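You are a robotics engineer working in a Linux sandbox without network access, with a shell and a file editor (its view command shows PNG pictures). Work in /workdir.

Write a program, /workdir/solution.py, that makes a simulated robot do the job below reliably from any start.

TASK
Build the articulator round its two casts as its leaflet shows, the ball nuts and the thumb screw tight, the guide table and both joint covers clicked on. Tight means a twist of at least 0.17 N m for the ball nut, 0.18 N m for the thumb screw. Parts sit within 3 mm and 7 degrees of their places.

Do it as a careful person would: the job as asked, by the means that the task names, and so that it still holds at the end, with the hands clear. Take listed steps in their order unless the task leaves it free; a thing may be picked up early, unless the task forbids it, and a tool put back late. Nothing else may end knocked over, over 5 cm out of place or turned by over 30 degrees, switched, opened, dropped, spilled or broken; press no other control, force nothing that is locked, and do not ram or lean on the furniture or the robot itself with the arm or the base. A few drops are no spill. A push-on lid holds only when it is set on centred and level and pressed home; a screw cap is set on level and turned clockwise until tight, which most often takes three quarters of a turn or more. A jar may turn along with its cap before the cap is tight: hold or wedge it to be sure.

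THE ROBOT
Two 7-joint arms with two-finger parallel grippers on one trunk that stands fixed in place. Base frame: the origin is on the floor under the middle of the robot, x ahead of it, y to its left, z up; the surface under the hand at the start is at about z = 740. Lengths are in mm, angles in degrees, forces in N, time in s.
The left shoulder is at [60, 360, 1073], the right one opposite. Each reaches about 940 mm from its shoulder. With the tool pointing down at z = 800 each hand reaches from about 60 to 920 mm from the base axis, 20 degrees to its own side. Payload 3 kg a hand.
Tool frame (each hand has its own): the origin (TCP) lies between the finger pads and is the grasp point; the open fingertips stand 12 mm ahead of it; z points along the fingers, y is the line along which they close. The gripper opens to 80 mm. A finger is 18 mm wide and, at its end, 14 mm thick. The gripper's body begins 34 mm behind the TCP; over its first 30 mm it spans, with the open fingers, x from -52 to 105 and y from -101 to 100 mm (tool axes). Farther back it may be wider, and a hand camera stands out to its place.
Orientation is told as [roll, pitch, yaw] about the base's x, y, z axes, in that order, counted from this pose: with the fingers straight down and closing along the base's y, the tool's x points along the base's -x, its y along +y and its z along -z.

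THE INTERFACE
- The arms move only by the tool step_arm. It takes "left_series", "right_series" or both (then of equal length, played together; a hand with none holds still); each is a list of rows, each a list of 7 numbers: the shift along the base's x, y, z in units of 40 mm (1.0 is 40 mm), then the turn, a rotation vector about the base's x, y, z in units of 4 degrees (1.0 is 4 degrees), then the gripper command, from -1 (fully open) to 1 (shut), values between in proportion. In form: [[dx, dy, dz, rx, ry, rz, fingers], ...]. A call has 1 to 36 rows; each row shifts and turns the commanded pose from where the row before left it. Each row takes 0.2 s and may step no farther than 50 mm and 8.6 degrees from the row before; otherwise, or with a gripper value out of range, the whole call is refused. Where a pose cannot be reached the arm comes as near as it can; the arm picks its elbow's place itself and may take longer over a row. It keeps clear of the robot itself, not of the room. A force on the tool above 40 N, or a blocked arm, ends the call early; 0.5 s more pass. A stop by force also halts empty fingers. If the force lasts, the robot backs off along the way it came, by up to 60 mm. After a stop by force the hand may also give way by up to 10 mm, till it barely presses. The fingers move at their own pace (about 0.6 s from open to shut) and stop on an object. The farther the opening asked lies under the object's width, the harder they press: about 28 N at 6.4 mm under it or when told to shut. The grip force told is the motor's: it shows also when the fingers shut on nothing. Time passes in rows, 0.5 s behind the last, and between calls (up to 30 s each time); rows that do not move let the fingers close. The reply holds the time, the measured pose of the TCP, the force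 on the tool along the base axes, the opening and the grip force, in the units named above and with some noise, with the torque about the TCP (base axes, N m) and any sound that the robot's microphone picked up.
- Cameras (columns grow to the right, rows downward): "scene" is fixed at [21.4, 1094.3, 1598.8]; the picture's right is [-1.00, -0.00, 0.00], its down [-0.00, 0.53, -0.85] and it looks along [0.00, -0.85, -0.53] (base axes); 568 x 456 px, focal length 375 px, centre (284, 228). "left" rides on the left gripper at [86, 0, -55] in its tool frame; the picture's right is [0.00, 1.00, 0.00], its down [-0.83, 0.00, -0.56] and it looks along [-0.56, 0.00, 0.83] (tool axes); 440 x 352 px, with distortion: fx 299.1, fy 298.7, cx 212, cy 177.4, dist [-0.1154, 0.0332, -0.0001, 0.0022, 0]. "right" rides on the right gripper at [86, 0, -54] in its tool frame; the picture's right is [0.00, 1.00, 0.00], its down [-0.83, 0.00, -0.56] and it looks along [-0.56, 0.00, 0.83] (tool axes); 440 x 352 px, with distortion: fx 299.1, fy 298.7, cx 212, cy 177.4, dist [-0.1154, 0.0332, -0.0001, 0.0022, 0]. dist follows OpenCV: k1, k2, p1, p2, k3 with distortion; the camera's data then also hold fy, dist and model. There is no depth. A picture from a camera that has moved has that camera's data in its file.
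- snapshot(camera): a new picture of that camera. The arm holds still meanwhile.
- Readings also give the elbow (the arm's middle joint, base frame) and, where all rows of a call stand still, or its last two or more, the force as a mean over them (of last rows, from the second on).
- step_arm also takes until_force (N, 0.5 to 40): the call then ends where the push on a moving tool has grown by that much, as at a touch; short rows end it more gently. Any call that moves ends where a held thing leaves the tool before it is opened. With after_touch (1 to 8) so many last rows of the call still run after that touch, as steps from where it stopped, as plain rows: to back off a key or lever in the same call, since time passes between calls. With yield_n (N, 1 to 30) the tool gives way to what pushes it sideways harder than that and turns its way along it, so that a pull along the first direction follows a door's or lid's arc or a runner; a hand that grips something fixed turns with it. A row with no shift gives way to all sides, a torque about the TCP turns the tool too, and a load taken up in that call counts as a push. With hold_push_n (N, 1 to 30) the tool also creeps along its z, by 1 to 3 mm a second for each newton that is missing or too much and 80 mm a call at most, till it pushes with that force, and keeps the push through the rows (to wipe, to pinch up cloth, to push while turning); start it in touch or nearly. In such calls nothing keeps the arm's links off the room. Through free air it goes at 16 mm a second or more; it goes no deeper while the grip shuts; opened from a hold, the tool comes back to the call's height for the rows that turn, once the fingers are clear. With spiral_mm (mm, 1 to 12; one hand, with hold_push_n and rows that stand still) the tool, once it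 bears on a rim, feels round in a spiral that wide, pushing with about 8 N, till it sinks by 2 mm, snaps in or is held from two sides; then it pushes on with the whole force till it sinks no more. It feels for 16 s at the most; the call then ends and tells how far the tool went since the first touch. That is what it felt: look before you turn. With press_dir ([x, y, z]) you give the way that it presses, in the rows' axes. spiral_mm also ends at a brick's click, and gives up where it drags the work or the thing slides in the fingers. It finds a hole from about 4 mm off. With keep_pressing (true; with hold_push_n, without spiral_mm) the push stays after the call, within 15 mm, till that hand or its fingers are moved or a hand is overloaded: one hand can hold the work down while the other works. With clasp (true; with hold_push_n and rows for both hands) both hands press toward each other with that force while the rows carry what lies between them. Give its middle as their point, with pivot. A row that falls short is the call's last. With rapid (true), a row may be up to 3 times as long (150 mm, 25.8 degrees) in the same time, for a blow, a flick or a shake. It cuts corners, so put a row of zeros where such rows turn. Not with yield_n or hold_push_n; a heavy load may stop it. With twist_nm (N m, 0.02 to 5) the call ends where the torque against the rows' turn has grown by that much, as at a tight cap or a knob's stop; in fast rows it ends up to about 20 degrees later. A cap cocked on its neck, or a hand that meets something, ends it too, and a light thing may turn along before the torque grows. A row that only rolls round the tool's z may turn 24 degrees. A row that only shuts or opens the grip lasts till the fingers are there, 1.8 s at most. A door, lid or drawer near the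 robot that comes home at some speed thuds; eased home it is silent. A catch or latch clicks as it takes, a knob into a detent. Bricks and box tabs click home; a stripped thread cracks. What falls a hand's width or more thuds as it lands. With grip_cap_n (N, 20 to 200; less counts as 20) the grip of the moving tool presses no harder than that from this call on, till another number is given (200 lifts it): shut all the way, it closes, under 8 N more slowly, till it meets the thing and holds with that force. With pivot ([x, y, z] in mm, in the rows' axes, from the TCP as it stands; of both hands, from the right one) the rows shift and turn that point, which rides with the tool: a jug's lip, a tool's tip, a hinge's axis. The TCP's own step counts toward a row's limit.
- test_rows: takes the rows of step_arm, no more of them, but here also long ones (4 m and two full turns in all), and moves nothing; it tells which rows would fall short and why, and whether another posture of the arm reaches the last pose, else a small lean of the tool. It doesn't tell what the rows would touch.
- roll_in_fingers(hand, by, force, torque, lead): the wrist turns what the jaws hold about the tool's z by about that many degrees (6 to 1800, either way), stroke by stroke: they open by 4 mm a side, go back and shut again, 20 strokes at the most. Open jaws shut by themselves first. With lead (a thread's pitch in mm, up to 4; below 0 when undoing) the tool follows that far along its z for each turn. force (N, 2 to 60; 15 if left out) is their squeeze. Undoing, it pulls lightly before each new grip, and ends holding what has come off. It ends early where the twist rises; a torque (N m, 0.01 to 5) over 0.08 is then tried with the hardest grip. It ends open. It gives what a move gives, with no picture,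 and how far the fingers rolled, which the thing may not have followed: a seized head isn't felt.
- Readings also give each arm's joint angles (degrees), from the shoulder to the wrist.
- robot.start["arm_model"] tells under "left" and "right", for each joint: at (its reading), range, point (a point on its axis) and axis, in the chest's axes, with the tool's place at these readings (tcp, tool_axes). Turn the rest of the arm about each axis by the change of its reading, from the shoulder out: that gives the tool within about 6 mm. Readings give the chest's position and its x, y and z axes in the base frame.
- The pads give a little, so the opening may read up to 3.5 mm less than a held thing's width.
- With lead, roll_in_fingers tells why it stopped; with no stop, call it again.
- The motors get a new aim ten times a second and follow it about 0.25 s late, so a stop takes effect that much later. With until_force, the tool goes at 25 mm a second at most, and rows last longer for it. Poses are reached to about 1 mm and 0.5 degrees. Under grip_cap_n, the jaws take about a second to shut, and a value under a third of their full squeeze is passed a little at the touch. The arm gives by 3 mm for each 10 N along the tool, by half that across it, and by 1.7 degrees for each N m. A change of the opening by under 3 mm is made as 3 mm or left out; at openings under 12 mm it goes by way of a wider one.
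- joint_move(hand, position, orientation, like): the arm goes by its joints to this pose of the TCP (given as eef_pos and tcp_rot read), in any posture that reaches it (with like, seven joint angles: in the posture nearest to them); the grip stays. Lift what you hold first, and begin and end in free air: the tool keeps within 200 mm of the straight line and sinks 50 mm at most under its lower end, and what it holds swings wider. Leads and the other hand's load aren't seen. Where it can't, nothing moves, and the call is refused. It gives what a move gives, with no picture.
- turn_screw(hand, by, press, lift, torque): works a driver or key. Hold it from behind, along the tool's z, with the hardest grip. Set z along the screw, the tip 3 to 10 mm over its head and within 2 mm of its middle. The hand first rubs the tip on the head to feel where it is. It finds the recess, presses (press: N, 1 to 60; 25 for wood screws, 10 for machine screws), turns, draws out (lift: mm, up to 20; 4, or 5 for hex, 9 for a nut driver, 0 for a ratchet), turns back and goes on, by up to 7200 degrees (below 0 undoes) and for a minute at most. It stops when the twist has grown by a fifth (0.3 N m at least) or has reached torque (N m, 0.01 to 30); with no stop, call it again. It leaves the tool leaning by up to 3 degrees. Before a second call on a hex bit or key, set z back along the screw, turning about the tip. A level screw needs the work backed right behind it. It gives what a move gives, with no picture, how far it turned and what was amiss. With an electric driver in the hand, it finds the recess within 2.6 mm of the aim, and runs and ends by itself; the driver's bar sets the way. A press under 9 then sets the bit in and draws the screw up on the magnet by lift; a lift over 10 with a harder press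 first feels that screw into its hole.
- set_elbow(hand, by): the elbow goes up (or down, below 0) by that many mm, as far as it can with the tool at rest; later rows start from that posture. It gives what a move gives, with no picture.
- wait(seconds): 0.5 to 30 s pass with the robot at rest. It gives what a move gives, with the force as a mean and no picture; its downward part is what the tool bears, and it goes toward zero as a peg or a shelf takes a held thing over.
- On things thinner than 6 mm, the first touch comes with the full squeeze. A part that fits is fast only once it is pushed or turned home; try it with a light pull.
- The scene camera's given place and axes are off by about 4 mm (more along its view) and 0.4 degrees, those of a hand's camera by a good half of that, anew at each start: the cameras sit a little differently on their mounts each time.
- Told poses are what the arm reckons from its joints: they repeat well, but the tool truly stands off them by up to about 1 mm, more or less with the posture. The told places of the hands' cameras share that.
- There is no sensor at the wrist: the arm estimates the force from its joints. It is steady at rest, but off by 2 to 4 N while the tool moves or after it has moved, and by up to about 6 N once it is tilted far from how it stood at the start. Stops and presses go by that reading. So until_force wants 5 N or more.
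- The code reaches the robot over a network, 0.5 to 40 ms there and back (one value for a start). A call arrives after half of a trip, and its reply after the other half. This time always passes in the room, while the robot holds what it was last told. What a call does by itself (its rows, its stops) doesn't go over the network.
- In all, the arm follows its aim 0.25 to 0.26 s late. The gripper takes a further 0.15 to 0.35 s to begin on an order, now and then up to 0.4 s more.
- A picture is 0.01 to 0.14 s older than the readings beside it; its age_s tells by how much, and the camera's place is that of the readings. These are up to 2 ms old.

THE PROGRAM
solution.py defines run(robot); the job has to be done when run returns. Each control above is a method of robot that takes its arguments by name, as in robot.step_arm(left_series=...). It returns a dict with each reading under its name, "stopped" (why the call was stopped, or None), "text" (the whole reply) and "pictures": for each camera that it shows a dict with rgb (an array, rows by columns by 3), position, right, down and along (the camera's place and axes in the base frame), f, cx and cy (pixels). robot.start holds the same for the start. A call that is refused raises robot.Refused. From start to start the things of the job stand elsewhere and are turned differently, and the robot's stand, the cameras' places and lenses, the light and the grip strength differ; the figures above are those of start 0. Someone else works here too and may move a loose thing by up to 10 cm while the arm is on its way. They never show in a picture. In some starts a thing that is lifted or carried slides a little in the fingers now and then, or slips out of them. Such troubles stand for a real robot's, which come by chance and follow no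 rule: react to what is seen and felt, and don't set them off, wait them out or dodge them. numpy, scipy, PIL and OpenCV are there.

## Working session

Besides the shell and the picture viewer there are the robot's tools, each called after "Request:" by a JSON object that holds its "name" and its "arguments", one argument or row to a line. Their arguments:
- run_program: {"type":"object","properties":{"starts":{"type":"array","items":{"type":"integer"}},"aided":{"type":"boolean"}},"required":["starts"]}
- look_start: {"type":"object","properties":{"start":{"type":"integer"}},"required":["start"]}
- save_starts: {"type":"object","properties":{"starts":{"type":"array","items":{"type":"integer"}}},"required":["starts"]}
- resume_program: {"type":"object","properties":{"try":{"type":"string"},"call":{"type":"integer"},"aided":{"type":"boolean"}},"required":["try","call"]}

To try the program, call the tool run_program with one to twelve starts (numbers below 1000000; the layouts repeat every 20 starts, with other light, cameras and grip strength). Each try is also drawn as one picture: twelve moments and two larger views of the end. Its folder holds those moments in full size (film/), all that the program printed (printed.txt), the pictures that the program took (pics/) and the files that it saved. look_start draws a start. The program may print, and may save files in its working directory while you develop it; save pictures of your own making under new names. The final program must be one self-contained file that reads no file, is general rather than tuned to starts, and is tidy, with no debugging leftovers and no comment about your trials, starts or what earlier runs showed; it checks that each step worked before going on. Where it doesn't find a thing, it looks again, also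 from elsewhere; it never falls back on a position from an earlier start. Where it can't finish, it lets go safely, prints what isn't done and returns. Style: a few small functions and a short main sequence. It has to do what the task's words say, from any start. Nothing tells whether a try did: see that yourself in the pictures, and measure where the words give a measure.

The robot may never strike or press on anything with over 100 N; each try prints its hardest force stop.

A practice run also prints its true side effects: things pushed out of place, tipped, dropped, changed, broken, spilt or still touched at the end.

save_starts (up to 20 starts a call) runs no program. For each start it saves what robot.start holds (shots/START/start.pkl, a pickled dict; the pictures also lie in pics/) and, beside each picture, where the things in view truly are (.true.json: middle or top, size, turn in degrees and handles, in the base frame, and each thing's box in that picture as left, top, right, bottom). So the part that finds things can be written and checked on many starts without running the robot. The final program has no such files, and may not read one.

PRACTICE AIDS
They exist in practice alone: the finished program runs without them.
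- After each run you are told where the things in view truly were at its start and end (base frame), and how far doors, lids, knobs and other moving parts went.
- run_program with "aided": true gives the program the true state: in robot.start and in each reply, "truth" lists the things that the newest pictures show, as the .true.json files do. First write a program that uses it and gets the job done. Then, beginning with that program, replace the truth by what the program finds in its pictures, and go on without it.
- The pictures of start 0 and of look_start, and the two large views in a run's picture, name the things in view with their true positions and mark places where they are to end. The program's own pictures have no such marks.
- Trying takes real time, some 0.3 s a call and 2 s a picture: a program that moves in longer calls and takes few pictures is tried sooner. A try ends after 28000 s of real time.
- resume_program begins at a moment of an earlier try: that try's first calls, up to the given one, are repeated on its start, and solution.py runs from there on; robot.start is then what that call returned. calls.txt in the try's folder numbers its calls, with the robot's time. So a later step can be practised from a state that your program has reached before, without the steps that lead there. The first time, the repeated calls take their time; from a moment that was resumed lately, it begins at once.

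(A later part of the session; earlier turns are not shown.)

```bash
cd /workdir && cat src/77_fasten* src/80_main*
```

```text
# ---------------------------------------------------------------- fastening

MOST_PUSH = 34  # N
HALF_STROKE = 135
PRESS = 5.5  # mm that the hand is told to go deeper, for a push of about 10 N
MOST_SAG = 1.8  # mm that the fingers may slide down what they turn
TIGHT = 0.22  # N m
FREE_TURN, MOST_TURN = 2070, 3300  # degrees that a thread surely runs freely, and at most


def click_home(bench, part):
    """Presses on the part's top with shut fingertips, harder and harder, until it is heard to snap."""
    arm, grip = need(Planner(bench, part).taking(), 'no hand can press it home')
    top = tool_pose(carry(part.pose, UP * (part.kind.shape.bounds[1, 2] + FINGERTIP)), heading_of(part.pose @ grip.tool))
    travel(bench, arm, shift(z=30) @ top)
    arm.set_fingers(0)
    close_in(arm, shift(z=6) @ top)
    arm.move(shift(z=-6) @ top, stride=2, until_force=8)
    touch = raised(arm.aim, arm.pose[2, 3])
    for depth in range(5, 20):
        if not bench.clicked and norm(arm.reading('ft_force')) < MOST_PUSH:
            arm.follow([shift(z=-depth) @ touch] * 2)
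    let_go(arm)
    if not bench.clicked:
        raise Setback('it has not clicked')


class Thread:
    """Turns a pinched nut or screw down its thread of 1 mm pitch. The hand bears down on it to hold the work on the bench."""

    def __init__(self, bench, arm, part):
        self.bench, self.arm, self.part = bench, arm, part
        self.top = np.r_[arm.aim[:2, 3], max(arm.pose[2, 3], (part.pose @ arm.grip.tool)[2, 3] - 0.3)]
        self.travel, self.turned, self.drags = bench.misfit(part)[0], 0, 0
        self.strokes = 0  # since the last new grip, which may have undone it a little
        self.slips, self.twists, self.swings = [], [], []

    @property
    def place(self):
        return self.top - UP * min(self.turned / 360, self.travel)

    @property
    def sag(self):
        return self.place[2] - self.arm.pose[2, 3]

    @property
    def stroke_left(self):
        return self.arm.heading(self.arm.aim) - self.arm.middle(self.arm.aim) + HALF_STROKE

    def twist_exceeds(self, twist, counts):
        """Single readings are noisy and offset, so means of the last few are weighed against those of the free run."""
        free = [0, *self.twists[:14]]
        offset, noise = np.clip(np.median(free) + 0.01, -0.3, 0.15), np.clip(np.std(free), 0.05, 0.1)
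        return any(np.mean(self.twists[-count:]) - offset > twist + 2 * noise / np.sqrt(count)
                   for count in counts if count <= len(self.twists))

    @property
    def dragging(self):
        return len(self.swings) > 1 and max(self.swings[-2:]) <= -1.5 and sum(self.swings[-2:]) <= -7

    @property
    def tight(self):
        """It takes more than the wanted twist to make the fingers slip, or to drag the articulator along from a fresh grip."""
        dragged = self.drags > 1 or self.dragging and self.twist_exceeds(0.12, [4])
        slipping = sum(self.slips[-30:]) > 4 and (self.sag > MOST_SAG or self.strokes > 3)
        return dragged or slipping or self.twist_exceeds(TIGHT, range(2, min(self.strokes, 12) + 1))

    def bear_down(self, depth):
        self.arm.follow([tool_pose(self.place - UP * depth, heading_of(self.arm.aim))])

    def roll(self, degrees, **options):
        count = int(abs(degrees) / 23) + 1
        return self.arm.follow([self.arm.aim @ turn('z', degrees * (k + 1) / count) for k in range(count)], **options)

    def watch(self):
        """Takes note of how the articulator has shifted since the last look. Returns how far it has turned."""
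        bench, picture = self.bench, self.arm.look()
        shape, before, others = assembled(bench.built).shape, bench.base.pose, bench.others(*bench.built)
        pose = spun(before, self.top, swing(shape, before, self.top, picture, others))
        pose = fit(shape, pose, [picture], (2, 2, 0.01, 0.01, 0.01, 2), others, pivot=shift(*self.top))
        bench.note(bench.base, pose)
        return wrap(yaw_of(pose) - yaw_of(before))

    def regrip(self):
        self.strokes = 0
        self.bear_down(0)
        self.arm.set_fingers(self.arm.grip.width + 11)
        drift = (self.bench.base.pose @ self.part.seat)[:2, 3] - self.top[:2]
        self.top[:2] += drift * (norm(drift) > 2)
        self.bear_down(-0.6)
        self.roll(self.stroke_left - 2 * HALF_STROKE)
        if abs(self.arm.set_fingers(0) - self.arm.grip.width + 1) > 3:
            raise Setback('the fingers lost it while screwing')

    def advance(self, degrees, **options):
        """One stroke. Returns whether it showed any sign of binding."""
        if self.stroke_left < 5 or self.sag > MOST_SAG or self.dragging:
            self.regrip()
        depth = PRESS + 1.5 * bool(self.drags)
        if abs(self.place[2] - depth - self.arm.aim[2, 3]) > 0.5:
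            self.bear_down(depth)
        stroke, sag = self.stroke_left, self.sag
        stopped = self.roll(min(degrees, stroke), **options)
        self.turned += stroke - self.stroke_left
        self.strokes += 1
        slipped = self.sag > sag + 0.7 + degrees / 100 or degrees < 20 and self.sag > MOST_SAG
        self.slips.append(slipped)
        self.twists.append(self.arm.reading('torque')[2])
        self.swings.append(self.watch())
        self.drags += self.dragging
        return stopped or slipped or self.swings[-1] <= -1.5 or self.twist_exceeds(0.03, [1])

    def tighten(self, free_turn):
        """Long strokes over the free part of the thread; short ones toward its end and after any sign of binding."""
        wary = 0
        while not self.tight:
            if self.turned > MOST_TURN:
                raise Setback('it does not get tight')
            if wary or self.turned > free_turn - 15:
                binding = self.advance(7 if wary else 12)
            else:
                binding = self.advance(min(free_turn - self.turned, 2 * HALF_STROKE), twist_nm=0.35)
            wary = 2 if binding else max(wary - 1, 0)


def allow_for_drag(arm, part):
    """The thumb screw will drag the casts clockwise within their play, so the held plate turns them the other way first."""
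    arm.follow([spun(arm.aim, part.centre, yaw) for yaw in (2, 4, 6, 7, 7, 7, 5, 4)])


def slide_back(bench, home):
    """Slides the articulator by its crossbar back to where it stood before it was dragged round."""
    crossbar = next(part for part in bench.parts if part.kind is CROSSBAR)
    planner = Planner(bench, crossbar)
    arm, grip = need(planner.taking(), 'no hand can slide the articulator back')
    arm.opening = planner.room(crossbar.pose, grip)[1]
    travel(bench, arm, shift(z=40) @ crossbar.pose @ grip.tool)
    close_in(arm, crossbar.pose @ grip.tool)
    arm.set_fingers(0)
    arm.move(home @ inv(bench.base.pose) @ arm.aim, stride=4, until_force=15)
    bench.note(bench.base, home)
    let_go(arm)
    inspect(bench, arm)


# ---------------------------------------------------------------- the job

EASY = 8  # the cost up to which a way of taking a part is good enough


def put_aside(bench, part):
    planner = Planner(bench, part, aside=True)
    arm = fetch(bench, planner, *need(planner.taking(), 'no hand can get at it'))
    set_down(bench, planner, arm)
    let_go(arm)


def boxed_in(bench, part):
    """Whether a part would be much harder to get at once the articulator has grown beside it."""
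    if part.pose is None:
        return False
    later = Planner(bench, part, True, bench.obstacles_to_come(part)).taking()[0]
    return later > EASY and later > Planner(bench, part, True).taking()[0] + 4


def in_the_way(bench, part):
    """The loose parts that lie on a part, lean against it or leave the fingers no room beside it."""
    touching = [other for other in bench.neighbours(part, 1.5) if other.kind.shape.radius < part.kind.shape.radius]
    cost = Planner(bench, part, True).taking()[0]
    if touching or cost < 2 * EASY:
        return touching
    return [other for other in bench.neighbours(part, 100) if other.kind is not PIN
            and Planner(bench, part, True, bench.obstacles(part, other)).taking()[0] < min(cost - EASY, 2 * EASY)][:1]


def make_room(bench, part):
    """Clears the way to a part, and moves it to an easier place if it can't go straight to its seat."""
    for other in in_the_way(bench, part):
        persist(bench, put_aside, other)
    if not Planner(bench, part).taking()[1]:
        put_aside(bench, part)


def install(bench, part):
    """Brings a part to its seat, unless it is there already, and fastens it."""
    sitting, planner = bench.sits(part), Planner(bench, part)
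    arm, grip = need(planner.taking(), 'no hand can get at it')
    placer = arm.other if planner.turns_over(grip) else arm
    if bench.gauge is not placer:
        inspect(bench, placer)
    fetch(bench, planner, arm, grip)
    if not sitting:
        set_down(bench, Planner(bench, part), placer)
    placer.held, part.attached = None, part.kind in THREADED
    if part.kind in THREADED:
        Thread(bench, placer, part).tighten(0 if sitting else FREE_TURN)
    elif part.kind is UPPER_PLATE:
        allow_for_drag(placer, part)
    let_go(placer)
    if part.kind in CLICKED and not bench.clicked:
        click_home(bench, part)


def verify(bench, part):
    """Looks whether a part that has just been built in sits in its place."""
    kind, part.pose, part.built = part.kind, bench.base.pose @ part.seat, True
    pictures, others = inspect(bench, bench.arms[0]), bench.others(part)
    part.pose = refit(kind, part.pose, pictures, others)
    if not kind.proud:
        part.pose = settle(kind.shape, part.pose, pictures, others, part.pose[2, 3])
    part.built = bench.sits(part) and credit(kind, part.pose, pictures, others) > 0.1
    if not part.built:
        raise Setback('it does not sit in its place')


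def build_in(bench, part):
    if not bench.gauge:
        inspect(bench, bench.arms[0])
    home = bench.base.pose
    if not bench.sits(part):
        make_room(bench, part)
    if part.kind in THREADED or not bench.sits(part):
        install(bench, part)
    verify(bench, part)
    if part.kind is NUT and apart(home, bench.base.pose)[1] > 10:
        slide_back(bench, home)


def free_hands(bench):
    """After a setback: sets down what a hand still holds, opens the hands and lifts them."""
    for arm in sorted(bench.arms, key=lambda arm: bool(arm.held)):
        if arm.parked:
            continue
        part = arm.held
        try:
            if part and arm.set_fingers(0, part.kind.squeeze) > 2:
                set_down(bench, Planner(bench, part, aside=True), arm)
        except Setback as setback:
            print(f'Setting the {part.kind.name} down: {setback}.')
        if arm.held:
            part.pose = shift(*arm.pose[:2, 3]) @ resting(part.kind.shape, 0, 0)
        let_go(arm)


def persist(bench, step, part, tries=6):
    """Takes a step with a part. After a setback it looks for what went missing and tries again."""
    missing = None
    for arm in bench.arms:
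        arm.troubles, arm.snaps = [], 0
    for _ in range(tries):
        try:
            for thing in (bench.base, part):
                if thing is missing or thing.pose is None:
                    relocate(bench, thing)
                if thing.pose is None:
                    raise Setback(f'the {thing.kind.name} is nowhere to be seen', thing)
            missing = None
            return part.built or step(bench, part)
        except Setback as setback:
            print(f'{part.kind.name.capitalize()}: {setback}.')
            if not isinstance(setback, Replan):
                missing, bench.gauge = setback.missing or part, None
                bench.arms[0].troubles.append(bench.arms[0].goal)
            free_hands(bench)
    raise Setback(f'gave up on the {part.kind.name}')


def run(robot):
    left, right = Arm(robot, 'left'), Arm(robot, 'right')
    left.other, right.other = right, left
    bench = Bench([left, right])
    try:
        persist(bench, None, bench.base)
        for part in bench.parts:
            if boxed_in(bench, part):
                persist(bench, put_aside, part)
        for part in bench.parts:
            persist(bench, build_in, part)
        park(bench, bench.arms[0])
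    except Setback as setback:
        print(f'Stopped: {setback}.')
    undone = [part.kind.name for part in bench.parts if not part.built]
    print(f'Not done: {", ".join(undone)}.' if undone else 'The articulator is built.')
```

```bash
cd /workdir && cat dev/hooks.py | head -150; cat dev/t_tw.py; ls runs/045_start220
```

```text
# ================================================================ DEV HOOKS (logging only)
import pickle, time, builtins, base64, zlib, traceback
np.set_printoptions(suppress=True, linewidth=250, precision=1)
TRUE = {'lower frame':'lower articulator frame','upper frame':'upper articulator frame','crossbar':'articulator crossbar','blue plate':'lower mounting plate','red plate':'upper mounting plate','lower cast':'mounted lower cast','upper cast':'mounted upper cast','wax bite':'wax bite record','guide table':'incisal guide table','pillar':'articulator pillar'}
class D: n = 0; t = 0; truth = []; pics = 0; last = {}; bench = None; tag = []; t0 = time.time(); known = {}
def log(*a):
    with open('log.txt', 'a') as f: builtins.print(f'[{D.n} {D.t:.0f}s p{D.pics}]', *a, file=f)
def print(*a): log('!!', *a); builtins.print(*a)
def dump(name, x):
    with open(name, 'ab') as f: pickle.dump(x, f)
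def fmt(P): return f'{P[:3,3]} yaw {yaw_of(P):.1f} tilt {tilt_of(P):.1f}'
def true_of(kind, pose):
    m = carry(pose, kind.shape.middle)
    t = min([t for t in D.truth if t['name'] == TRUE.get(kind.name, kind.name)], key=lambda t: norm(m - t['centre']), default=None)
    return '' if not t else f"TRUE d{t['centre']-m} yaw {wrap(t['yaw']-yaw_of(pose),kind.period) if kind.period else 0:.0f} tilt {t['tilt']}"
class Spy:
    def __init__(s, r): s.r, s.start, s.Refused = r, r.start, r.Refused
    def __getattr__(s, name):
        def f(**k):
            r = getattr(s.r, name)(**k); D.n += 1; D.t = r.get('time', D.t)
            if name == 'snapshot': D.truth = r.get('truth') or []
            else:
                extra = [l.split(';')[0] for l in r['text'].split('\n') if not l.startswith(('time', 'left_', 'right_', 'chest', 'right joints', 'left joints', 'stops so far')) and 'as much as was asked' not in l]
                if extra: log('   #', *extra)
            return r
        return f
def hook(owner, name, after=None, before=None):
    old = owner[name] if isinstance(owner, dict) else getattr(owner, name)
    def new(*a, **k):
        if before: before(*a, **k)
        D.tag.append(name)
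        try: r = old(*a, **k)
        except Setback: 
            if name in ('recheck', 'verify', 'inspect', 'regard', 'confirm_frame'): after(None, *a, **k)
            raise
        finally: D.tag.pop()
        D.last[name] = r
        if after: after(r, *a, **k)
        return r
    owner.__setitem__(name, new) if isinstance(owner, dict) else setattr(owner, name, new)
def state():
    b = D.bench
    return dict(n=D.n, poses=[t.pose for t in b.things], built=[t.built for t in b.things], gauge=b.gauge and b.gauge.side,
                arms=[dict(side=a.side, aim=a.aim, mount=a.mount, opening=a.opening, held=a.held and b.things.index(a.held), grip=a.grip and vars(a.grip)) for a in b.arms])
def looked(p, arm):
    dump('looks.pkl', dict(i=D.pics, data={k: v for k, v in p.data.items() if k != 'rgb'}, side=arm.side, tool=p.tool, w=float(arm.reading('grip_width')), tag='/'.join(D.tag[-2:]), part=D.last.get('part'), truth=D.truth, state=state())); D.pics += 1
def begun(bench, step, part, *a):
    D.bench = bench; D.last['part'] = bench.things.index(part)
    dump('checks.pkl', dict(state(), scenery=bench.scenery.astype(np.float32), back=bench.back)); log('====', step and part.kind.name, f'real {time.time()-D.t0:.0f}')
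G = globals()
hook(Arm, 'look', looked); hook(G, 'persist', None, begun)
for _n in ('credit', 'best_fit', 'support'): hook(G, _n)
for _n in ('relocate', 'put_aside', 'hand_over', 'free_hands', 'slide_back'): hook(G, _n, None, lambda *a, n=_n: log(n))
hook(G, 'survey'); hook(Overview, 'find', lambda r, o, kind, *a: log('  find', kind.name, f'{r[0]:.2f}', r[0] and fmt(r[1])) if len(o.pictures) < 18 or r[0] < 0.3 or D.n > 50 else None)
hook(G, 'pick', lambda r, b, pl, arm, grip: log('  picked w', arm.reading('grip_width'), arm.reading('gripper_force'), 'off', fmt(inv(grip.tool) @ arm.grip.tool)),
     lambda b, pl, arm, grip: log('  pick', arm.side, 'lean', grip.lean, 'at', grip.tool[:3, 3], 'room %.1f %d' % pl.room(pl.part.pose, grip)))
hook(G, 'recheck', lambda r, b, part, P: log(f'  recheck{len(P)} c{D.last["credit"]:.2f}', fmt(part.pose), true_of(part.kind, part.pose)))
def regarded(r, arm, p):
    m, seen = D.last['best_fit']; d = step_between(np.eye(4), inv(p.tool) @ seen @ D.g.tool)
    log(f'  regard {m:.2f} was {support(arm.held.kind.shape, p.tool @ inv(D.g.tool), [p]):.2f} d', d[:3], np.degrees(d[3:]), 'ADOPTED' * (D.g is not arm.grip), 'w', arm.reading('grip_width'), true_of(arm.held.kind, p.tool @ inv(D.g.tool)))
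hook(G, 'regard', regarded, lambda arm, p: setattr(D, 'g', arm.grip))
hook(G, 'set_down', lambda r, b, pl, arm: log('  down', arm.pose[:3, 3] - (pl.part.pose @ arm.grip.tool)[:3, 3], 'F', arm.reading('ft_force')))
hook(G, 'inspect', lambda r, b, arm, *a: log(f'  frame {arm.side} {D.last["best_fit"][0]:.2f}', fmt(b.base.pose), true_of(LOWER_FRAME, b.base.pose)))
def verified(r, b, part):
    log(f'  verify c{D.last["credit"]:.2f}', fmt(inv(b.base.pose @ part.seat) @ part.pose), true_of(part.kind, b.base.pose @ part.seat))
    if D.truth and part.kind in (UPPER_FRAME, SCREW): log('  stack yaws', stack_yaws())
hook(G, 'verify', verified)
hook(G, 'tipped', lambda r, p, level, o: log('  tipped', r, [int(100 * support(UPPER_FRAME.shape, level @ shift(y=-28.7) @ turn('x', a) @ shift(y=28.7), [p], o)) for a in range(7)], true_of(UPPER_FRAME, level), 'pin', true_of(PIN, o[0][1])))
hook(G, 'enter_hole', lambda r, arm, u, place: log('  entered: tip', inv(arm.grip.tool)[:3, 3], 'hole', (r - place)[:2, 3], 'merit %.2f' % D.last['best_fit'][0]))
hook(G, 'confirm_frame', lambda *a: log(f'  confirm {D.last["best_fit"][0]:.2f}'))
hook(Arm, 'move', lambda r, arm, *a, **k: dump('joints.pkl', (D.n, arm.side, arm.pose, arm.reading('joint angles'), arm.reading('elbow'), arm.heading(arm.pose) - arm.middle(arm.pose))))
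hook(Arm, 'unwind', lambda r, arm: log('  unwound', arm.reading('joint angles')))
hook(G, 'click_home', lambda r, b, part: log('  pressed', b.arms[0].side))
def stack_yaws():
    T = {t['name']: t['yaw'] for t in D.truth}; f = T.get(TRUE['lower frame'], yaw_of(D.bench.base.pose))
    return [f] + [round(wrap(T[TRUE[k.name]] - f, 180)) if TRUE[k.name] in T else None for k in (LOWER_PLATE, LOWER_CAST, WAX, UPPER_CAST, UPPER_PLATE)]
def advanced(r, t, *a, **k):
    y = stack_yaws()
    log(f'    t {t.turned:.0f} {t.twists[-1]:.2f}' + 'B' * bool(r) + 'slip' * bool(t.slips[-1]), f'sw {t.swings[-1]:.1f} z{t.arm.pose[2,3]-t.place[2]:.1f} F{t.arm.reading("ft_force")[2]:.0f} est {yaw_of(t.bench.base.pose):.1f}', y if t.part.kind is SCREW else y[0], 'TIGHT' * bool(t.tight))
hook(Thread, 'advance', advanced); hook(Thread, 'regrip', lambda r, t: log('    t R'))
_run = run
def run(robot):
    spy = Spy(robot)
    if RESUME:
        S = pickle.loads(zlib.decompress(base64.b64decode(RESUME))); D.n = S['n']
        robot.start.update(arm_model=S['arm_model'], pictures=S['pictures'])
        def restore(r, b, arms):
            b.scenery, b.back = S['scenery'].astype(float), S['back']; by = {a.side: a for a in arms}; b.arms = [by[a['side']] for a in S['arms']]; b.gauge = by.get(S['gauge'])
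            for t, p, k in zip(b.things, S['poses'], S['built']): t.pose, t.built = p, k
            for a, s in zip(b.arms, S['arms']): a.aim, a.mount, a.opening = s['aim'], s['mount'], s['opening']
            b.parts = b.parts[:S['stop']] if S['stop'] else b.parts
        hook(Bench, '__init__', restore)
        if any(S['built'][2:]): G['boxed_in'] = lambda *a: False
    try: _run(spy)
    except Exception: print(traceback.format_exc()[-700:])
    log('end', f'real {time.time()-D.t0:.0f}')
"""Torque readings of every thread against the true angle."""
exec(open('/workdir/dev/rec.py').read())
import re
def threads(run):
    L=list(records(f'/workdir/runs/{run}/looks.pkl')); tw={int(m[1])-1:(int(m[2]),float(m[3]),'slip' in m[4],float(m[5]),float(m[6]),float(m[7])) for m in re.finditer(r'p(\d+)\]\s+t (\d+) (-?[\d.]+)(\S*) sw (\S+) z(\S+) F(\S+)',open(f'/workdir/runs/{run}/log.txt').read())}
    for part in (11,12,15):
        M=[l for l in L if l['part']==part and ('advance' in l['tag'] or 'set_down' in l['tag'])]; out=[]; y0=None; lag=0
        for l in M:
            t=min([t for t in l['truth'] if t['name']==('thumb screw' if part==15 else 'ball nut')],key=lambda t:norm(l['tool'][:3,3]-t['centre']),default=None)
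            f=[t for t in l['truth'] if t['name']==(TRUE['red plate'] if part==15 else TRUE['lower frame'])]
            rel=f[0]['yaw']-t['yaw'] if t and f else np.nan
            if 'set_down' in l['tag']: y0=rel; out=[]; continue
            if l['i'] not in tw or y0 is None: continue
            n=tw[l['i']][0]; a=n-lag+wrap(rel-y0-n+lag); lag=n-a if a==a else lag; out.append((a,*tw[l['i']]))
        if out: yield part,np.array(out)   # true, turned, twist, slip, swing, z, F
if __name__=='__main__':
  for run in sys.argv[1:]:
    for part,X in threads(run):
        long=X[X[:,1]<2060]; fine=X[(X[:,1]>=2060)&(X[:,1]<2145)]; end=X[X[:,1]>=2145][:24]
        print(run[9:],part,'long %.2f±%.2f fine %.2f±%.2f |'%(long[:,2].mean(),long[:,2].std(),fine[:,2].mean(),fine[:,2].std()),' '.join(f'{r[0]-2100:.0f}:{100*r[2]:.0f}'+'s'*int(r[3])+('w%.0f'%-r[4])*bool(r[4]<-1.4) for r in end))
calls.txt
checks.pkl
film.png
joints.pkl
log.txt
looks.pkl
printed.txt
solution.py
```

```bash
cd /workdir && OMP_NUM_THREADS=1 python3 dev/t_tw.py 045_start220 045_start221 045_start222 045_start223 045_start224 045_start226 045_start229 045_start233 045_start235 045_start237 045_start238 045_start247 2>&1 | cut -c1-220
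```

```text
220 11 long -0.16±0.08 fine -0.14±0.06 | 51:1 61:-3 70:19 74:16w2 74:3w6
220 12 long -0.04±0.06 fine 0.02±0.08 | 64:33 67:25 67:6s 67:1 67:-11s 67:14 67:1s 67:19 67:5s 68:32 68:6s 68:-2s 68:-14
220 15 long -0.13±0.06 fine -0.15±0.03 | 41:-30 53:-8 65:-4 77:14 84:10 90:15 95:15 96:28
221 11 long 0.02±0.07 fine 0.09±0.04 | 53:28 59:21 65:35 70:49
221 12 long 0.04±0.04 fine 0.04±0.06 | 30:20 36:13 44:3 56:25 62:33 68:34 72:25 72:27s 72:24 73:14s 74:28s 74:23s 74:16 74:6 76:14 86:24s
221 15 long 0.01±0.08 fine -0.03±0.06 | 49:-8 60:3 72:15 84:29 91:43
222 11 long -0.02±0.07 fine -0.06±0.09 | 48:6 55:-3 66:22 71:31 75:38
222 12 long -0.08±0.05 fine -0.06±0.06 | 55:-6 64:17 64:18 64:-15 64:-23 71:43 72:25w6
222 15 long -0.07±0.07 fine -0.11±0.04 | 48:-3 60:9 72:22 78:22 85:22 92:26
223 11 long 0.09±0.08 fine 0.04±0.04 | 52:6 63:20 73:50 76:56w2
223 12 long 0.08±0.07 fine 0.10±0.05 | 50:20 57:14 58:34 64:46
223 15 long 0.12±0.04 fine 0.07±0.05 | 47:29 54:35 60:24 67:27 74:35 81:41 88:50
224 11 long -0.07±0.09 fine -0.10±0.09 | 46:5 57:25 63:28 63:14 63:16 63:9s 63:-3s 63:-4 63:21s 63:-16s 63:-5s 63:16w2 63:12w7
224 12 long -0.04±0.09 fine -0.04±0.10 | 37:-6 49:-1 60:13 69:31 69:3s 70:23 70:15s 70:-9s 70:-16s 70:-8 70:27s
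224 15 long -0.04±0.10 fine -0.05±0.10 | 52:-5 63:-7 75:26 82:21 88:33 93:33
226 11 long -0.02±0.08 fine 0.02±0.12 | 65:24 69:38w2
226 12 long -0.06±0.04 fine -0.03±0.11 | 66:27
226 15 long -0.02±0.07 fine -0.08±0.06 | 47:-26 58:22 65:13 72:15 84:13 94:24 98:37
229 11 long -0.18±0.07 fine -0.16±0.02 | 51:-16 62:10 68:14 69:19
229 12 long -0.20±0.08 fine -0.24±0.05 | 55:-22 66:-3 73:24 73:6s
229 15 long 0.13±0.09 fine 0.09±0.08 | 48:25 60:13 72:27 83:29 92:39 93:35 94:40 95:53 95:43 96:43 96:56
233 11 long 0.08±0.08 fine 0.07±0.06 | 62:26 68:20 73:38 74:37 74:30 74:24 74:16 74:9 74:24sw2 74:6 74:0 75:9w3 75:39w6 75:23w6
233 12 long 0.05±0.03 fine 0.06±0.04 | 52:12 64:31 69:40 71:40
233 15 long 0.10±0.03 fine 0.14±0.02 | 46:13 58:26 70:27 81:36 86:34 88:40 92:49
235 11 long 0.10±0.09 fine 0.12±0.08 | 36:19 48:31 59:39 66:43 71:53
235 12 long -0.05±0.07 fine -0.06±0.08 | 53:6 65:13 73:30 74:16w6 75:16w7
235 15 long -0.01±0.07 fine 0.01±0.06 | 50:-16 62:4 73:20 80:20 87:51
237 11 long -0.04±0.08 fine -0.02±0.05 | 65:7 73:41w2 74:30w5
237 12 long -0.03±0.06 fine -0.06±0.07 | 65:11 71:8w6 73:18w5 72:-17s 72:9s 75:41w2 75:15w6
237 15 long -0.02±0.06 fine 0.01±0.03 | 47:-9 59:3 71:14 78:19 84:32 89:25 95:35
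238 11 long 0.09±0.11 fine 0.01±0.05 | 43:43 49:20 55:39 60:38 60:53s
238 12 long 0.14±0.11 fine 0.03±0.09 | 55:17 66:17 74:48 74:45s
238 15 long 0.15±0.08 fine 0.07±0.14 | 48:-5 60:15 72:46 78:23 83:40 88:45 93:54
247 11 long -0.08±0.05 fine -0.10±0.07 | 66:23 69:23
247 12 long -0.05±0.07 fine -0.08±0.06 | 54:5 65:25 70:37
247 15 long 0.14±0.10 fine 0.04±0.06 | 49:26 61:5 73:21 85:32 94:25 95:27s 96:38 97:29 98:40 99:35 99:29 100:38 100:42 101:47 100:54s
```

```bash
cd /workdir && for s in 220 226 221; do echo == $s; awk '/==== thumb screw/,/==== joint/' runs/045_start$s/log.txt | cut -c1-130 | grep -v '#' | head -60; done; grep -h 'stack yaws' runs/045_start*/log.txt | cut -c1-100 | paste - -
```

```text
== 220
[585 983s p184] ==== thumb screw real 2126
[585 983s p184] put_aside
[585 983s p184]   pick left lean 65 at [ 0.   2.7 32.3] room 10.0 48
[589 1026s p185]   recheck1 c0.55 [638.8 -35.6 742.3] yaw -177.5 tilt 65.0 TRUE d[-0.  -0.1 -0.1] yaw 0 tilt 64
[591 1030s p186]   recheck2 c0.31 [638.8 -35.5 742.3] yaw -177.6 tilt 65.0 TRUE d[-0.1 -0.2 -0.1] yaw 0 tilt 64
[593 1032s p187]   picked w 26.4 41.4 off [-0.3 -0.   0.2] yaw 0.0 tilt 0.0
[593 1032s p187] hand_over
[596 1041s p188]   regard 0.68 was 0.65 d [-0.1  0.   0.1] [ 0. -0.  0.]  w 26.4 TRUE d[ 0.3 -0.5 -0.1] yaw 0 tilt 122
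[606 1062s p190]   unwound [-44.8 -23.3  -1.1 152.6  -0.8  50.5 -45.5]
[609 1072s p191]   regard 0.55 was 0.54 d [ 0.  -0.   0.6] [ 0.  0. -0.]  w 4.3 TRUE d[0.3 1.3 1.3] yaw 0 tilt 178
[611 1076s p191]   down [ 1.3 -0.3 -0.3] F [ 1.2 -0.8 -0.1]
[619 1095s p193]   frame left 0.53 [ 582.4 -136.5  740. ] yaw -95.0 tilt 0.0 TRUE d[-0.1  0.9  0. ] yaw 0 tilt 0
[619 1095s p193]   pick right lean 180 at [0. 0. 4.] room 10.1 26
[621 1105s p193]   unwound [-45.2 -23.2  -0.7 152.5  -0.5  50.7 -45.6]
[623 1113s p194]   recheck1 c0.42 [575.1   0.4 776. ] yaw 173.1 tilt 180.0 TRUE d[ 1.9 -0.4  0.5] yaw 0 tilt 180
[625 1117s p195]   recheck2 c0.25 [575.4   0.3 776. ] yaw 134.7 tilt 180.0 TRUE d[ 1.6 -0.3  0.5] yaw 0 tilt 180
[627 1118s p196]   picked w 4.6 40.8 off [ 0.1 -0.   0.4] yaw 0.0 tilt 0.0
[627 1118s p196] hand_over
[630 1128s p197]   regard 0.31 was 0.29 d [-0.  -0.  -2.2] [ 0. -0.  0.]  w 4.6 TRUE d[-0.3  0.6 -0.2] yaw 0 tilt 90
[642 1158s p200]   regard 0.53 was 0.42 d [-0.   0.  -0.3] [-0.  0.  0.]  w 26.4 TRUE d[ 0.  -0.9  0.3] yaw 0 tilt 1
[642 1158s p200]   confirm 0.56
[644 1163s p200]   down [-0.2  0.3  0.1] F [ 0.5 -1.1  1.7]
[647 1165s p201]     t 128 -0.17 sw -0.3 z-0.2 F10 est -95.4 [-95.0, 0, 1, 1, 0, 0] 
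[652 1172s p201]     t R
[655 1176s p202]     t 398 -0.09 sw 0.3 z1.0 F12 est -95.1 [-95.0, 0, 1, 1, 0, -1] 
[660 1182s p202]     t R
[663 1188s p203]     t 668 -0.15 sw -0.3 z0.7 F9 est -95.4 [-95.0, 0, 1, 0, -1, -2] 
[668 1194s p203]     t R
[671 1198s p204]     t 938 -0.15 sw -0.3 z0.8 F9 est -95.7 [-95.0, 0, 0, 0, -2, -2] 
[676 1205s p204]     t R
[679 1209s p205]     t 1208 -0.13 sw 0.4 z1.3 F13 est -95.2 [-95.0, 0, 0, 0, -2, -2] 
[684 1216s p205]     t R
[687 1220s p206]     t 1478 -0.22 sw -0.0 z1.0 F12 est -95.3 [-95.0, 0, -1, -2, -4, -5] 
[692 1227s p206]     t R
[695 1232s p207]     t 1748 0.00 sw -0.1 z1.2 F12 est -95.4 [-95.0, 0, -1, -2, -4, -6] 
[700 1239s p207]     t R
[703 1243s p208]     t 2018 -0.16 sw 0.1 z1.2 F12 est -95.4 [-95.0, 0, -1, -2, -4, -7] 
[708 1249s p208]     t R
[711 1252s p209]     t 2070 -0.11 sw -0.1 z1.2 F10 est -95.5 [-95.0, 0, -1, -2, -5, -7] 
[713 1252s p210]     t 2082 -0.17 sw -0.1 z1.3 F11 est -95.5 [-95.0, 0, -1, -2, -5, -7] 
[715 1253s p211]     t 2094 -0.14 sw 0.2 z1.3 F11 est -95.3 [-95.0, 0, -1, -2, -5, -7] 
[717 1254s p212]     t 2106 -0.17 sw 0.1 z1.4 F12 est -95.2 [-95.0, 0, -1, -2, -5, -7] 
[719 1256s p213]     t 2118 -0.19 sw -0.0 z1.3 F11 est -95.2 [-95.0, 0, -1, -2, -5, -7] 
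[721 1257s p214]     t 2130 -0.15 sw 0.0 z1.3 F12 est -95.2 [-95.0, 0, -1, -2, -5, -7] 
[723 1258s p215]     t 2142 -0.13 sw -0.4 z1.4 F12 est -95.5 [-95.0, 0, -1, -2, -5, -7] 
[725 1259s p216]     t 2154 -0.30 sw 0.1 z1.4 F11 est -95.5 [-95.0, 0, -1, -2, -5, -7] 
[727 1260s p217]     t 2166 -0.08 sw 0.1 z1.4 F12 est -95.4 [-95.0, 0, -1, -2, -5, -7] 
[729 1261s p218]     t 2178 -0.04 sw -0.1 z1.4 F11 est -95.5 [-95.0, 0, -1, -2, -5, -7] 
[731 1262s p219]     t 2190 0.14B sw -0.3 z1.4 F11 est -95.8 [-95.0, 0, -1, -2, -5, -7] 
[733 1263s p220]     t 2197 0.10B sw -0.1 z1.4 F11 est -95.8 [-95.0, 0, -1, -2, -5, -7] 
[735 1264s p221]     t 2204 0.15B sw 0.0 z1.4 F12 est -95.8 [-95.0, -1, -1, -2, -5, -7] 
[737 1265s p222]     t 2211 0.15B sw -0.3 z1.3 F12 est -96.1 [-95.0, -1, -1, -2, -5, -7] 
[739 1266s p223]     t 2218 0.28B sw 0.4 z0.8 F13 est -95.7 [-95.0, -1, -1, -2, -5, -7] TIGHT
[746 1278s p225]   frame left 0.54 [ 582.  -136.6  740. ] yaw -95.1 tilt 0.0 TRUE d[ 0.3  0.9 -0. ] yaw 0 tilt 0
[746 1278s p225]   verify c0.43 [ 0.3 -0.4 -0. ] yaw -1.2 tilt 0.0 TRUE d[-0.1  0.6 -0.9] yaw 0 tilt 0
[746 1278s p225]   stack yaws [-95.0, -1, -1, -2, -5, -7]
[746 1278s p225] ==== joint cover real 2860
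== 226
[447 726s p133] ==== thumb screw real 1747
[449 736s p133]   unwound [-44.9 -23.3  -1.1 152.6  -0.6  50.6 -45.4]
[453 744s p135]   frame left 0.59 [ 578.  -101.9  740. ] yaw -95.1 tilt 0.0 TRUE d[1.3 0.3 0. ] yaw 0 tilt 0
[453 744s p135]   pick right lean 180 at [0. 0. 1.] room 9.8 26
[455 754s p135]   unwound [-44.9 -23.2  -1.1 152.4  -0.6  50.9 -45.5]
[458 763s p136]   recheck1 c0.00 [ 722.6 -115.7  776. ] yaw -137.3 tilt 180.0 TRUE d[42.4 22.7  0.4] yaw 0 tilt 180
[458 763s p136] !! Thumb screw: the thumb screw is not where it lay.
[458 763s p136] free_hands
[461 767s p136] relocate
[480 808s p145]   find thumb screw 0.36 [765.3 -93.  776. ] yaw -91.1 tilt 180.0
[484 827s p147]   frame left 0.59 [ 578.2 -102.1  740. ] yaw -95.1 tilt 0.0 TRUE d[1.1 0.4 0. ] yaw 0 tilt 0
[484 827s p147]   pick right lean 180 at [0. 0. 4.] room 3.4 26
[487 842s p148]   recheck1 c0.42 [764.4 -93.1 776. ] yaw 83.3 tilt 180.0 TRUE d[0.6 0.1 0.4] yaw 0 tilt 180
[489 846s p149]   recheck2 c0.30 [764.7 -92.8 776. ] yaw 1.9 tilt 180.0 TRUE d[ 0.3 -0.2  0.4] yaw 0 tilt 180
[491 847s p150]   picked w 4.4 32.2 off [-0.  -0.  -0.3] yaw 0.0 tilt 0.0
[491 847s p150] hand_over
[494 857s p151]   regard 0.42 was 0.41 d [0.  0.  0.1] [-0.  0. -0.]  w 4.8 TRUE d[-0.1 -0.2  0.6] yaw 0 tilt 90
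[506 887s p154]   regard 0.55 was 0.54 d [-0.  -0.  -0.1] [-0.  0.  0.]  w 26.6 TRUE d[ 0.2 -0.1  0.6] yaw 0 tilt 0
[506 887s p154]   confirm 0.54
[508 891s p154]   down [ 0.  -0.1 -0.4] F [-1.4  1.8 -0.3]
[511 894s p155]     t 141 0.01 sw -0.5 z0.3 F5 est -95.6 [-95.0, 0, 0, 2, 3, 2] 
[516 901s p155]     t R
[519 904s p156]     t 411 0.10 sw 0.2 z0.7 F9 est -95.4 [-95.0, 0, 0, 1, 2, 1] 
[524 911s p156]     t R
[527 914s p157]     t 681 -0.01 sw 0.1 z0.2 F6 est -95.3 [-95.0, 0, 0, 1, 2, 0] 
[532 921s p157]     t R
[535 925s p158]     t 951 -0.05 sw 0.1 z0.9 F8 est -95.3 [-95.0, 0, 0, 1, 1, 0] 
[540 932s p158]     t R
[543 936s p159]     t 1221 0.05 sw -0.1 z1.0 F9 est -95.3 [-95.0, 0, 0, 1, 1, -1] 
[548 942s p159]     t R
[551 946s p160]     t 1491 -0.09 sw 0.0 z0.7 F7 est -95.3 [-95.0, 0, 0, 0, 1, -2] 
[556 954s p160]     t R
[559 960s p161]     t 1761 -0.13 sw 0.1 z1.2 F7 est -95.3 [-95.0, 0, -1, 0, 0, -3] 
[564 967s p161]     t R
[567 971s p162]     t 2031 -0.02 sw -0.1 z0.6 F7 est -95.4 [-95.0, -1, -1, -1, -1, -4] 
[572 978s p162]     t R
[575 980s p163]     t 2070 -0.16 sw -0.1 z1.1 F8 est -95.4 [-95.0, -1, -1, -1, -1, -4] 
[577 981s p164]     t 2082 -0.16 sw 0.2 z1.2 F8 est -95.3 [-95.0, -1, -1, -1, -1, -4] 
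[579 982s p165]     t 2094 0.03 sw -0.1 z1.2 F9 est -95.3 [-95.0, -1, -1, -1, -1, -4] 
[581 983s p166]     t 2106 -0.03 sw 0.2 z1.1 F8 est -95.1 [-95.0, -1, -1, -1, -2, -4] 
[583 984s p167]     t 2118 -0.05 sw 0.1 z1.2 F8 est -95.0 [-95.0, -1, -1, -1, -2, -4] 
[585 985s p168]     t 2130 -0.10 sw -0.0 z1.2 F8 est -95.1 [-95.0, -1, -1, -1, -2, -4] 
[587 986s p169]     t 2142 -0.11 sw -0.1 z1.1 F9 est -95.2 [-95.0, -1, -1, -1, -2, -4] 
[589 987s p170]     t 2154 -0.26 sw -0.2 z1.2 F9 est -95.4 [-95.0, -1, -1, -1, -2, -4] 
[591 988s p171]     t 2166 0.22B sw -0.1 z1.2 F7 est -95.5 [-95.0, -1, -1, -1, -2, -4] 
[593 989s p172]     t 2173 0.13 sw -0.0 z1.2 F9 est -95.5 [-95.0, -1, -1, -1, -2, -4] 
[595 991s p173]     t 2180 0.15 sw 0.0 z1.2 F10 est -95.5 [-95.0, -1, -1, -1, -2, -4] 
[597 992s p174]     t 2192 0.13 sw -0.1 z1.2 F7 est -95.6 [-95.0, -1, -1, -1, -2, -4] 
[599 993s p175]     t 2204 0.24B sw -0.1 z1.2 F6 est -95.7 [-95.0, -1, -1, -1, -2, -4] 
[601 994s p176]     t 2211 0.37B sw 0.0 z1.0 F8 est -95.7 [-95.0, -1, -1, -1, -2, -4] TIGHT
[608 1005s p178]   frame left 0.59 [ 578.3 -102.3  740. ] yaw -95.2 tilt 0.0 TRUE d[1.  0.6 0. ] yaw 0 tilt 0
[608 1005s p178]   verify c0.49 [ 0.4 -0.3 -0. ] yaw 9.7 tilt 0.0 TRUE d[ 0.7  0.3 -0.8] yaw 0 tilt 0
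[608 1005s p178]   stack yaws [-95.0, -1, -1, -1, -2, -4]
[608 1005s p178] ==== joint cover real 2452
== 221
[530 850s p167] ==== thumb screw real 1996
[535 870s p169]   frame left 0.57 [567.6  17.3 740. ] yaw 87.2 tilt 0.0 TRUE d[ 0.  1. -0.] yaw -0 tilt 0
[535 870s p169]   pick right lean -135 at [-2.1  0.   1.9] room 2.2 26
[539 885s p170]   recheck1 c0.46 [ 830.  -252.1  776. ] yaw 63.0 tilt 180.0 TRUE d[-0.  -0.9  0.4] yaw 0 tilt 180
[541 890s p171]   recheck2 c0.36 [ 830.  -252.1  776. ] yaw -151.1 tilt 180.0 TRUE d[ 0.  -0.9  0.4] yaw 0 tilt 180
[544 892s p172]   picked w 4.1 31.3 off [-0.1 -0.  -0.2] yaw 0.0 tilt 0.0
[544 892s p172] hand_over
[547 904s p173]   regard 0.51 was 0.43 d [-2.  -0.   2.1] [ 0.  0. -0.]  w 4.1 TRUE d[-0.1 -1.  -0.8] yaw 0 tilt 67
[559 932s p176]   regard 0.50 was 0.48 d [-0.  -0.  -0.2] [-0.  0. -0.]  w 26.5 TRUE d[-0.1 -1.4 -1.3] yaw 0 tilt 0
[559 932s p176]   confirm 0.49
[561 936s p176]   down [-0.7  0.8  0.5] F [-0.1  0.3  0.2]
[564 939s p177]     t 136 -0.03 sw -0.2 z-0.5 F11 est 87.0 [87.0, 0, 1, 2, 3, 2] 
[569 946s p177]     t R
[572 950s p178]     t 406 0.01 sw -0.1 z0.1 F12 est 86.9 [87.0, 0, 1, 1, 2, 1] 
[577 957s p178]     t R
[580 961s p179]     t 676 0.13 sw -0.1 z-0.2 F11 est 86.8 [87.0, 0, 1, 1, 2, 1] 
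[585 968s p179]     t R
[588 971s p180]     t 946 0.10 sw 0.2 z-0.2 F11 est 87.0 [87.0, 0, 1, 1, 2, 0] 
[593 978s p180]     t R
[596 982s p181]     t 1216 0.02 sw -0.0 z-0.2 F11 est 87.0 [87.0, 0, 0, 1, 1, 0] 
[601 989s p181]     t R
[604 992s p182]     t 1486 0.05 sw -0.1 z-0.3 F10 est 86.9 [87.0, 0, 0, 1, 1, 0] 
[609 999s p182]     t R
[612 1003s p183]     t 1756 -0.10 sw 0.2 z-0.2 F11 est 87.1 [87.0, 0, 0, 0, 1, 0] 
[617 1010s p183]     t R
[620 1014s p184]     t 2026 -0.08 sw 0.2 z0.3 F12 est 87.3 [87.0, 0, 0, 0, 0, -1] 
[625 1020s p184]     t R
[628 1022s p185]     t 2070 -0.08 sw -0.1 z0.6 F11 est 87.2 [87.0, 0, 0, 0, 0, -1] 
[630 1023s p186]     t 2082 -0.01 sw -0.0 z0.6 F11 est 87.1 [87.0, 0, 0, 0, 0, -1] 
[632 1024s p187]     t 2094 -0.07 sw -0.1 z0.6 F11 est 87.0 [87.0, 0, 0, 0, 0, -1] 
[634 1025s p188]     t 2106 0.02 sw -0.2 z0.5 F12 est 86.9 [87.0, 0, 0, 0, 0, -1] 
[636 1026s p189]     t 2118 0.09 sw 0.2 z0.6 F11 est 87.1 [87.0, 0, 0, 0, 0, -1] 
[638 1027s p190]     t 2130 -0.08 sw 0.5 z0.5 F11 est 87.6 [87.0, 0, 0, 0, 0, -1] 
[640 1028s p191]     t 2142 -0.08 sw -0.0 z0.5 F10 est 87.6 [87.0, 0, 0, 0, 0, -1] 
[642 1029s p192]     t 2154 -0.08 sw -0.1 z0.5 F9 est 87.4 [87.0, 0, 0, 0, 0, -1] 
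[644 1030s p193]     t 2166 0.03 sw -0.2 z0.5 F10 est 87.2 [87.0, 0, 0, 0, 0, -1] 
[646 1031s p194]     t 2178 0.15 sw -0.2 z0.4 F10 est 87.0 [87.0, 0, 0, 0, 0, -1] 
[648 1032s p195]     t 2190 0.29B sw 0.0 z0.3 F11 est 87.1 [87.0, 0, 0, 0, 0, -1] 
[650 1033s p196]     t 2197 0.43B sw -0.0 z0.3 F10 est 87.0 [87.0, 0, 0, 0, 0, -1] TIGHT
[657 1044s p198]   frame left 0.50 [568.2  17.3 740.1] yaw 87.2 tilt 0.0 TRUE d[-0.5  0.1 -0.1] yaw -0 tilt 0
[657 1044s p198]   verify c0.49 [-0.2  1.  -0. ] yaw 1.4 tilt 0.0 TRUE d[-1.2 -0.3 -0.9] yaw 0 tilt 0
[657 1044s p198]   stack yaws [87.0, 0, 0, 0, 0, -1]
[657 1044s p198] ==== joint cover real 2619
[565 950s p176]   stack yaws [-95.0, 0, 1, 3, 4, 4]	[746 1278s p225]   stack yaws [-95.0, -1, -1, -2, -5, -7]
[505 805s p157]   stack yaws [87.0, 0, 1, 2, 4, 4]	[657 1044s p198]   stack yaws [87.0, 0, 0, 0, 0, -1]
[504 866s p157]   stack yaws [-101.0, 0, 1, 2, 4, 4]	[657 1105s p199]   stack yaws [-101.0, -1, -1, -2, -2, -3]
[536 918s p161]   stack yaws [-90.0, 0, 2, 4, 6, 7]	[687 1175s p202]   stack yaws [-90.0, -1, 0, 1, 2, 0]
[516 806s p156]   stack yaws [-96.0, 1, 2, 3, 5, 5]	[665 1044s p197]   stack yaws [-96.0, 0, 0, 1, 2, 3]
[427 694s p125]   stack yaws [-95.0, 0, 0, 2, 3, 4]	[608 1005s p178]   stack yaws [-95.0, -1, -1, -1, -2, -4]
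[461 756s p138]   stack yaws [-81.0, 0, 1, 2, 4, 4]	[620 1042s p183]   stack yaws [-81.0, 0, -1, -1, -1, -3]
[556 949s p171]   stack yaws [-85.0, 0, 2, 2, 4, 4]	[716 1260s p215]   stack yaws [-85.0, -1, 0, -1, -2, -4]
[530 909s p158]   stack yaws [-92.0, 1, 4, 4, 5, 5]	[675 1132s p197]   stack yaws [-92.0, 0, 2, 2, 1, 0]
[520 880s p155]   stack yaws [-76.0, 0, 1, 3, 4, 4]	[670 1159s p196]   stack yaws [-76.0, -1, 0, 0, -1, -3]
[458 742s p139]   stack yaws [94.0, 0, 1, 3, 3, 4]	[615 1041s p182]   stack yaws [93.0, 0, 0, 1, 2, 0]
[454 761s p135]   stack yaws [-89.0, 0, 2, 3, 5, 4]	[638 1011s p191]   stack yaws [-89.0, -1, -1, -2, -1, -3]
```

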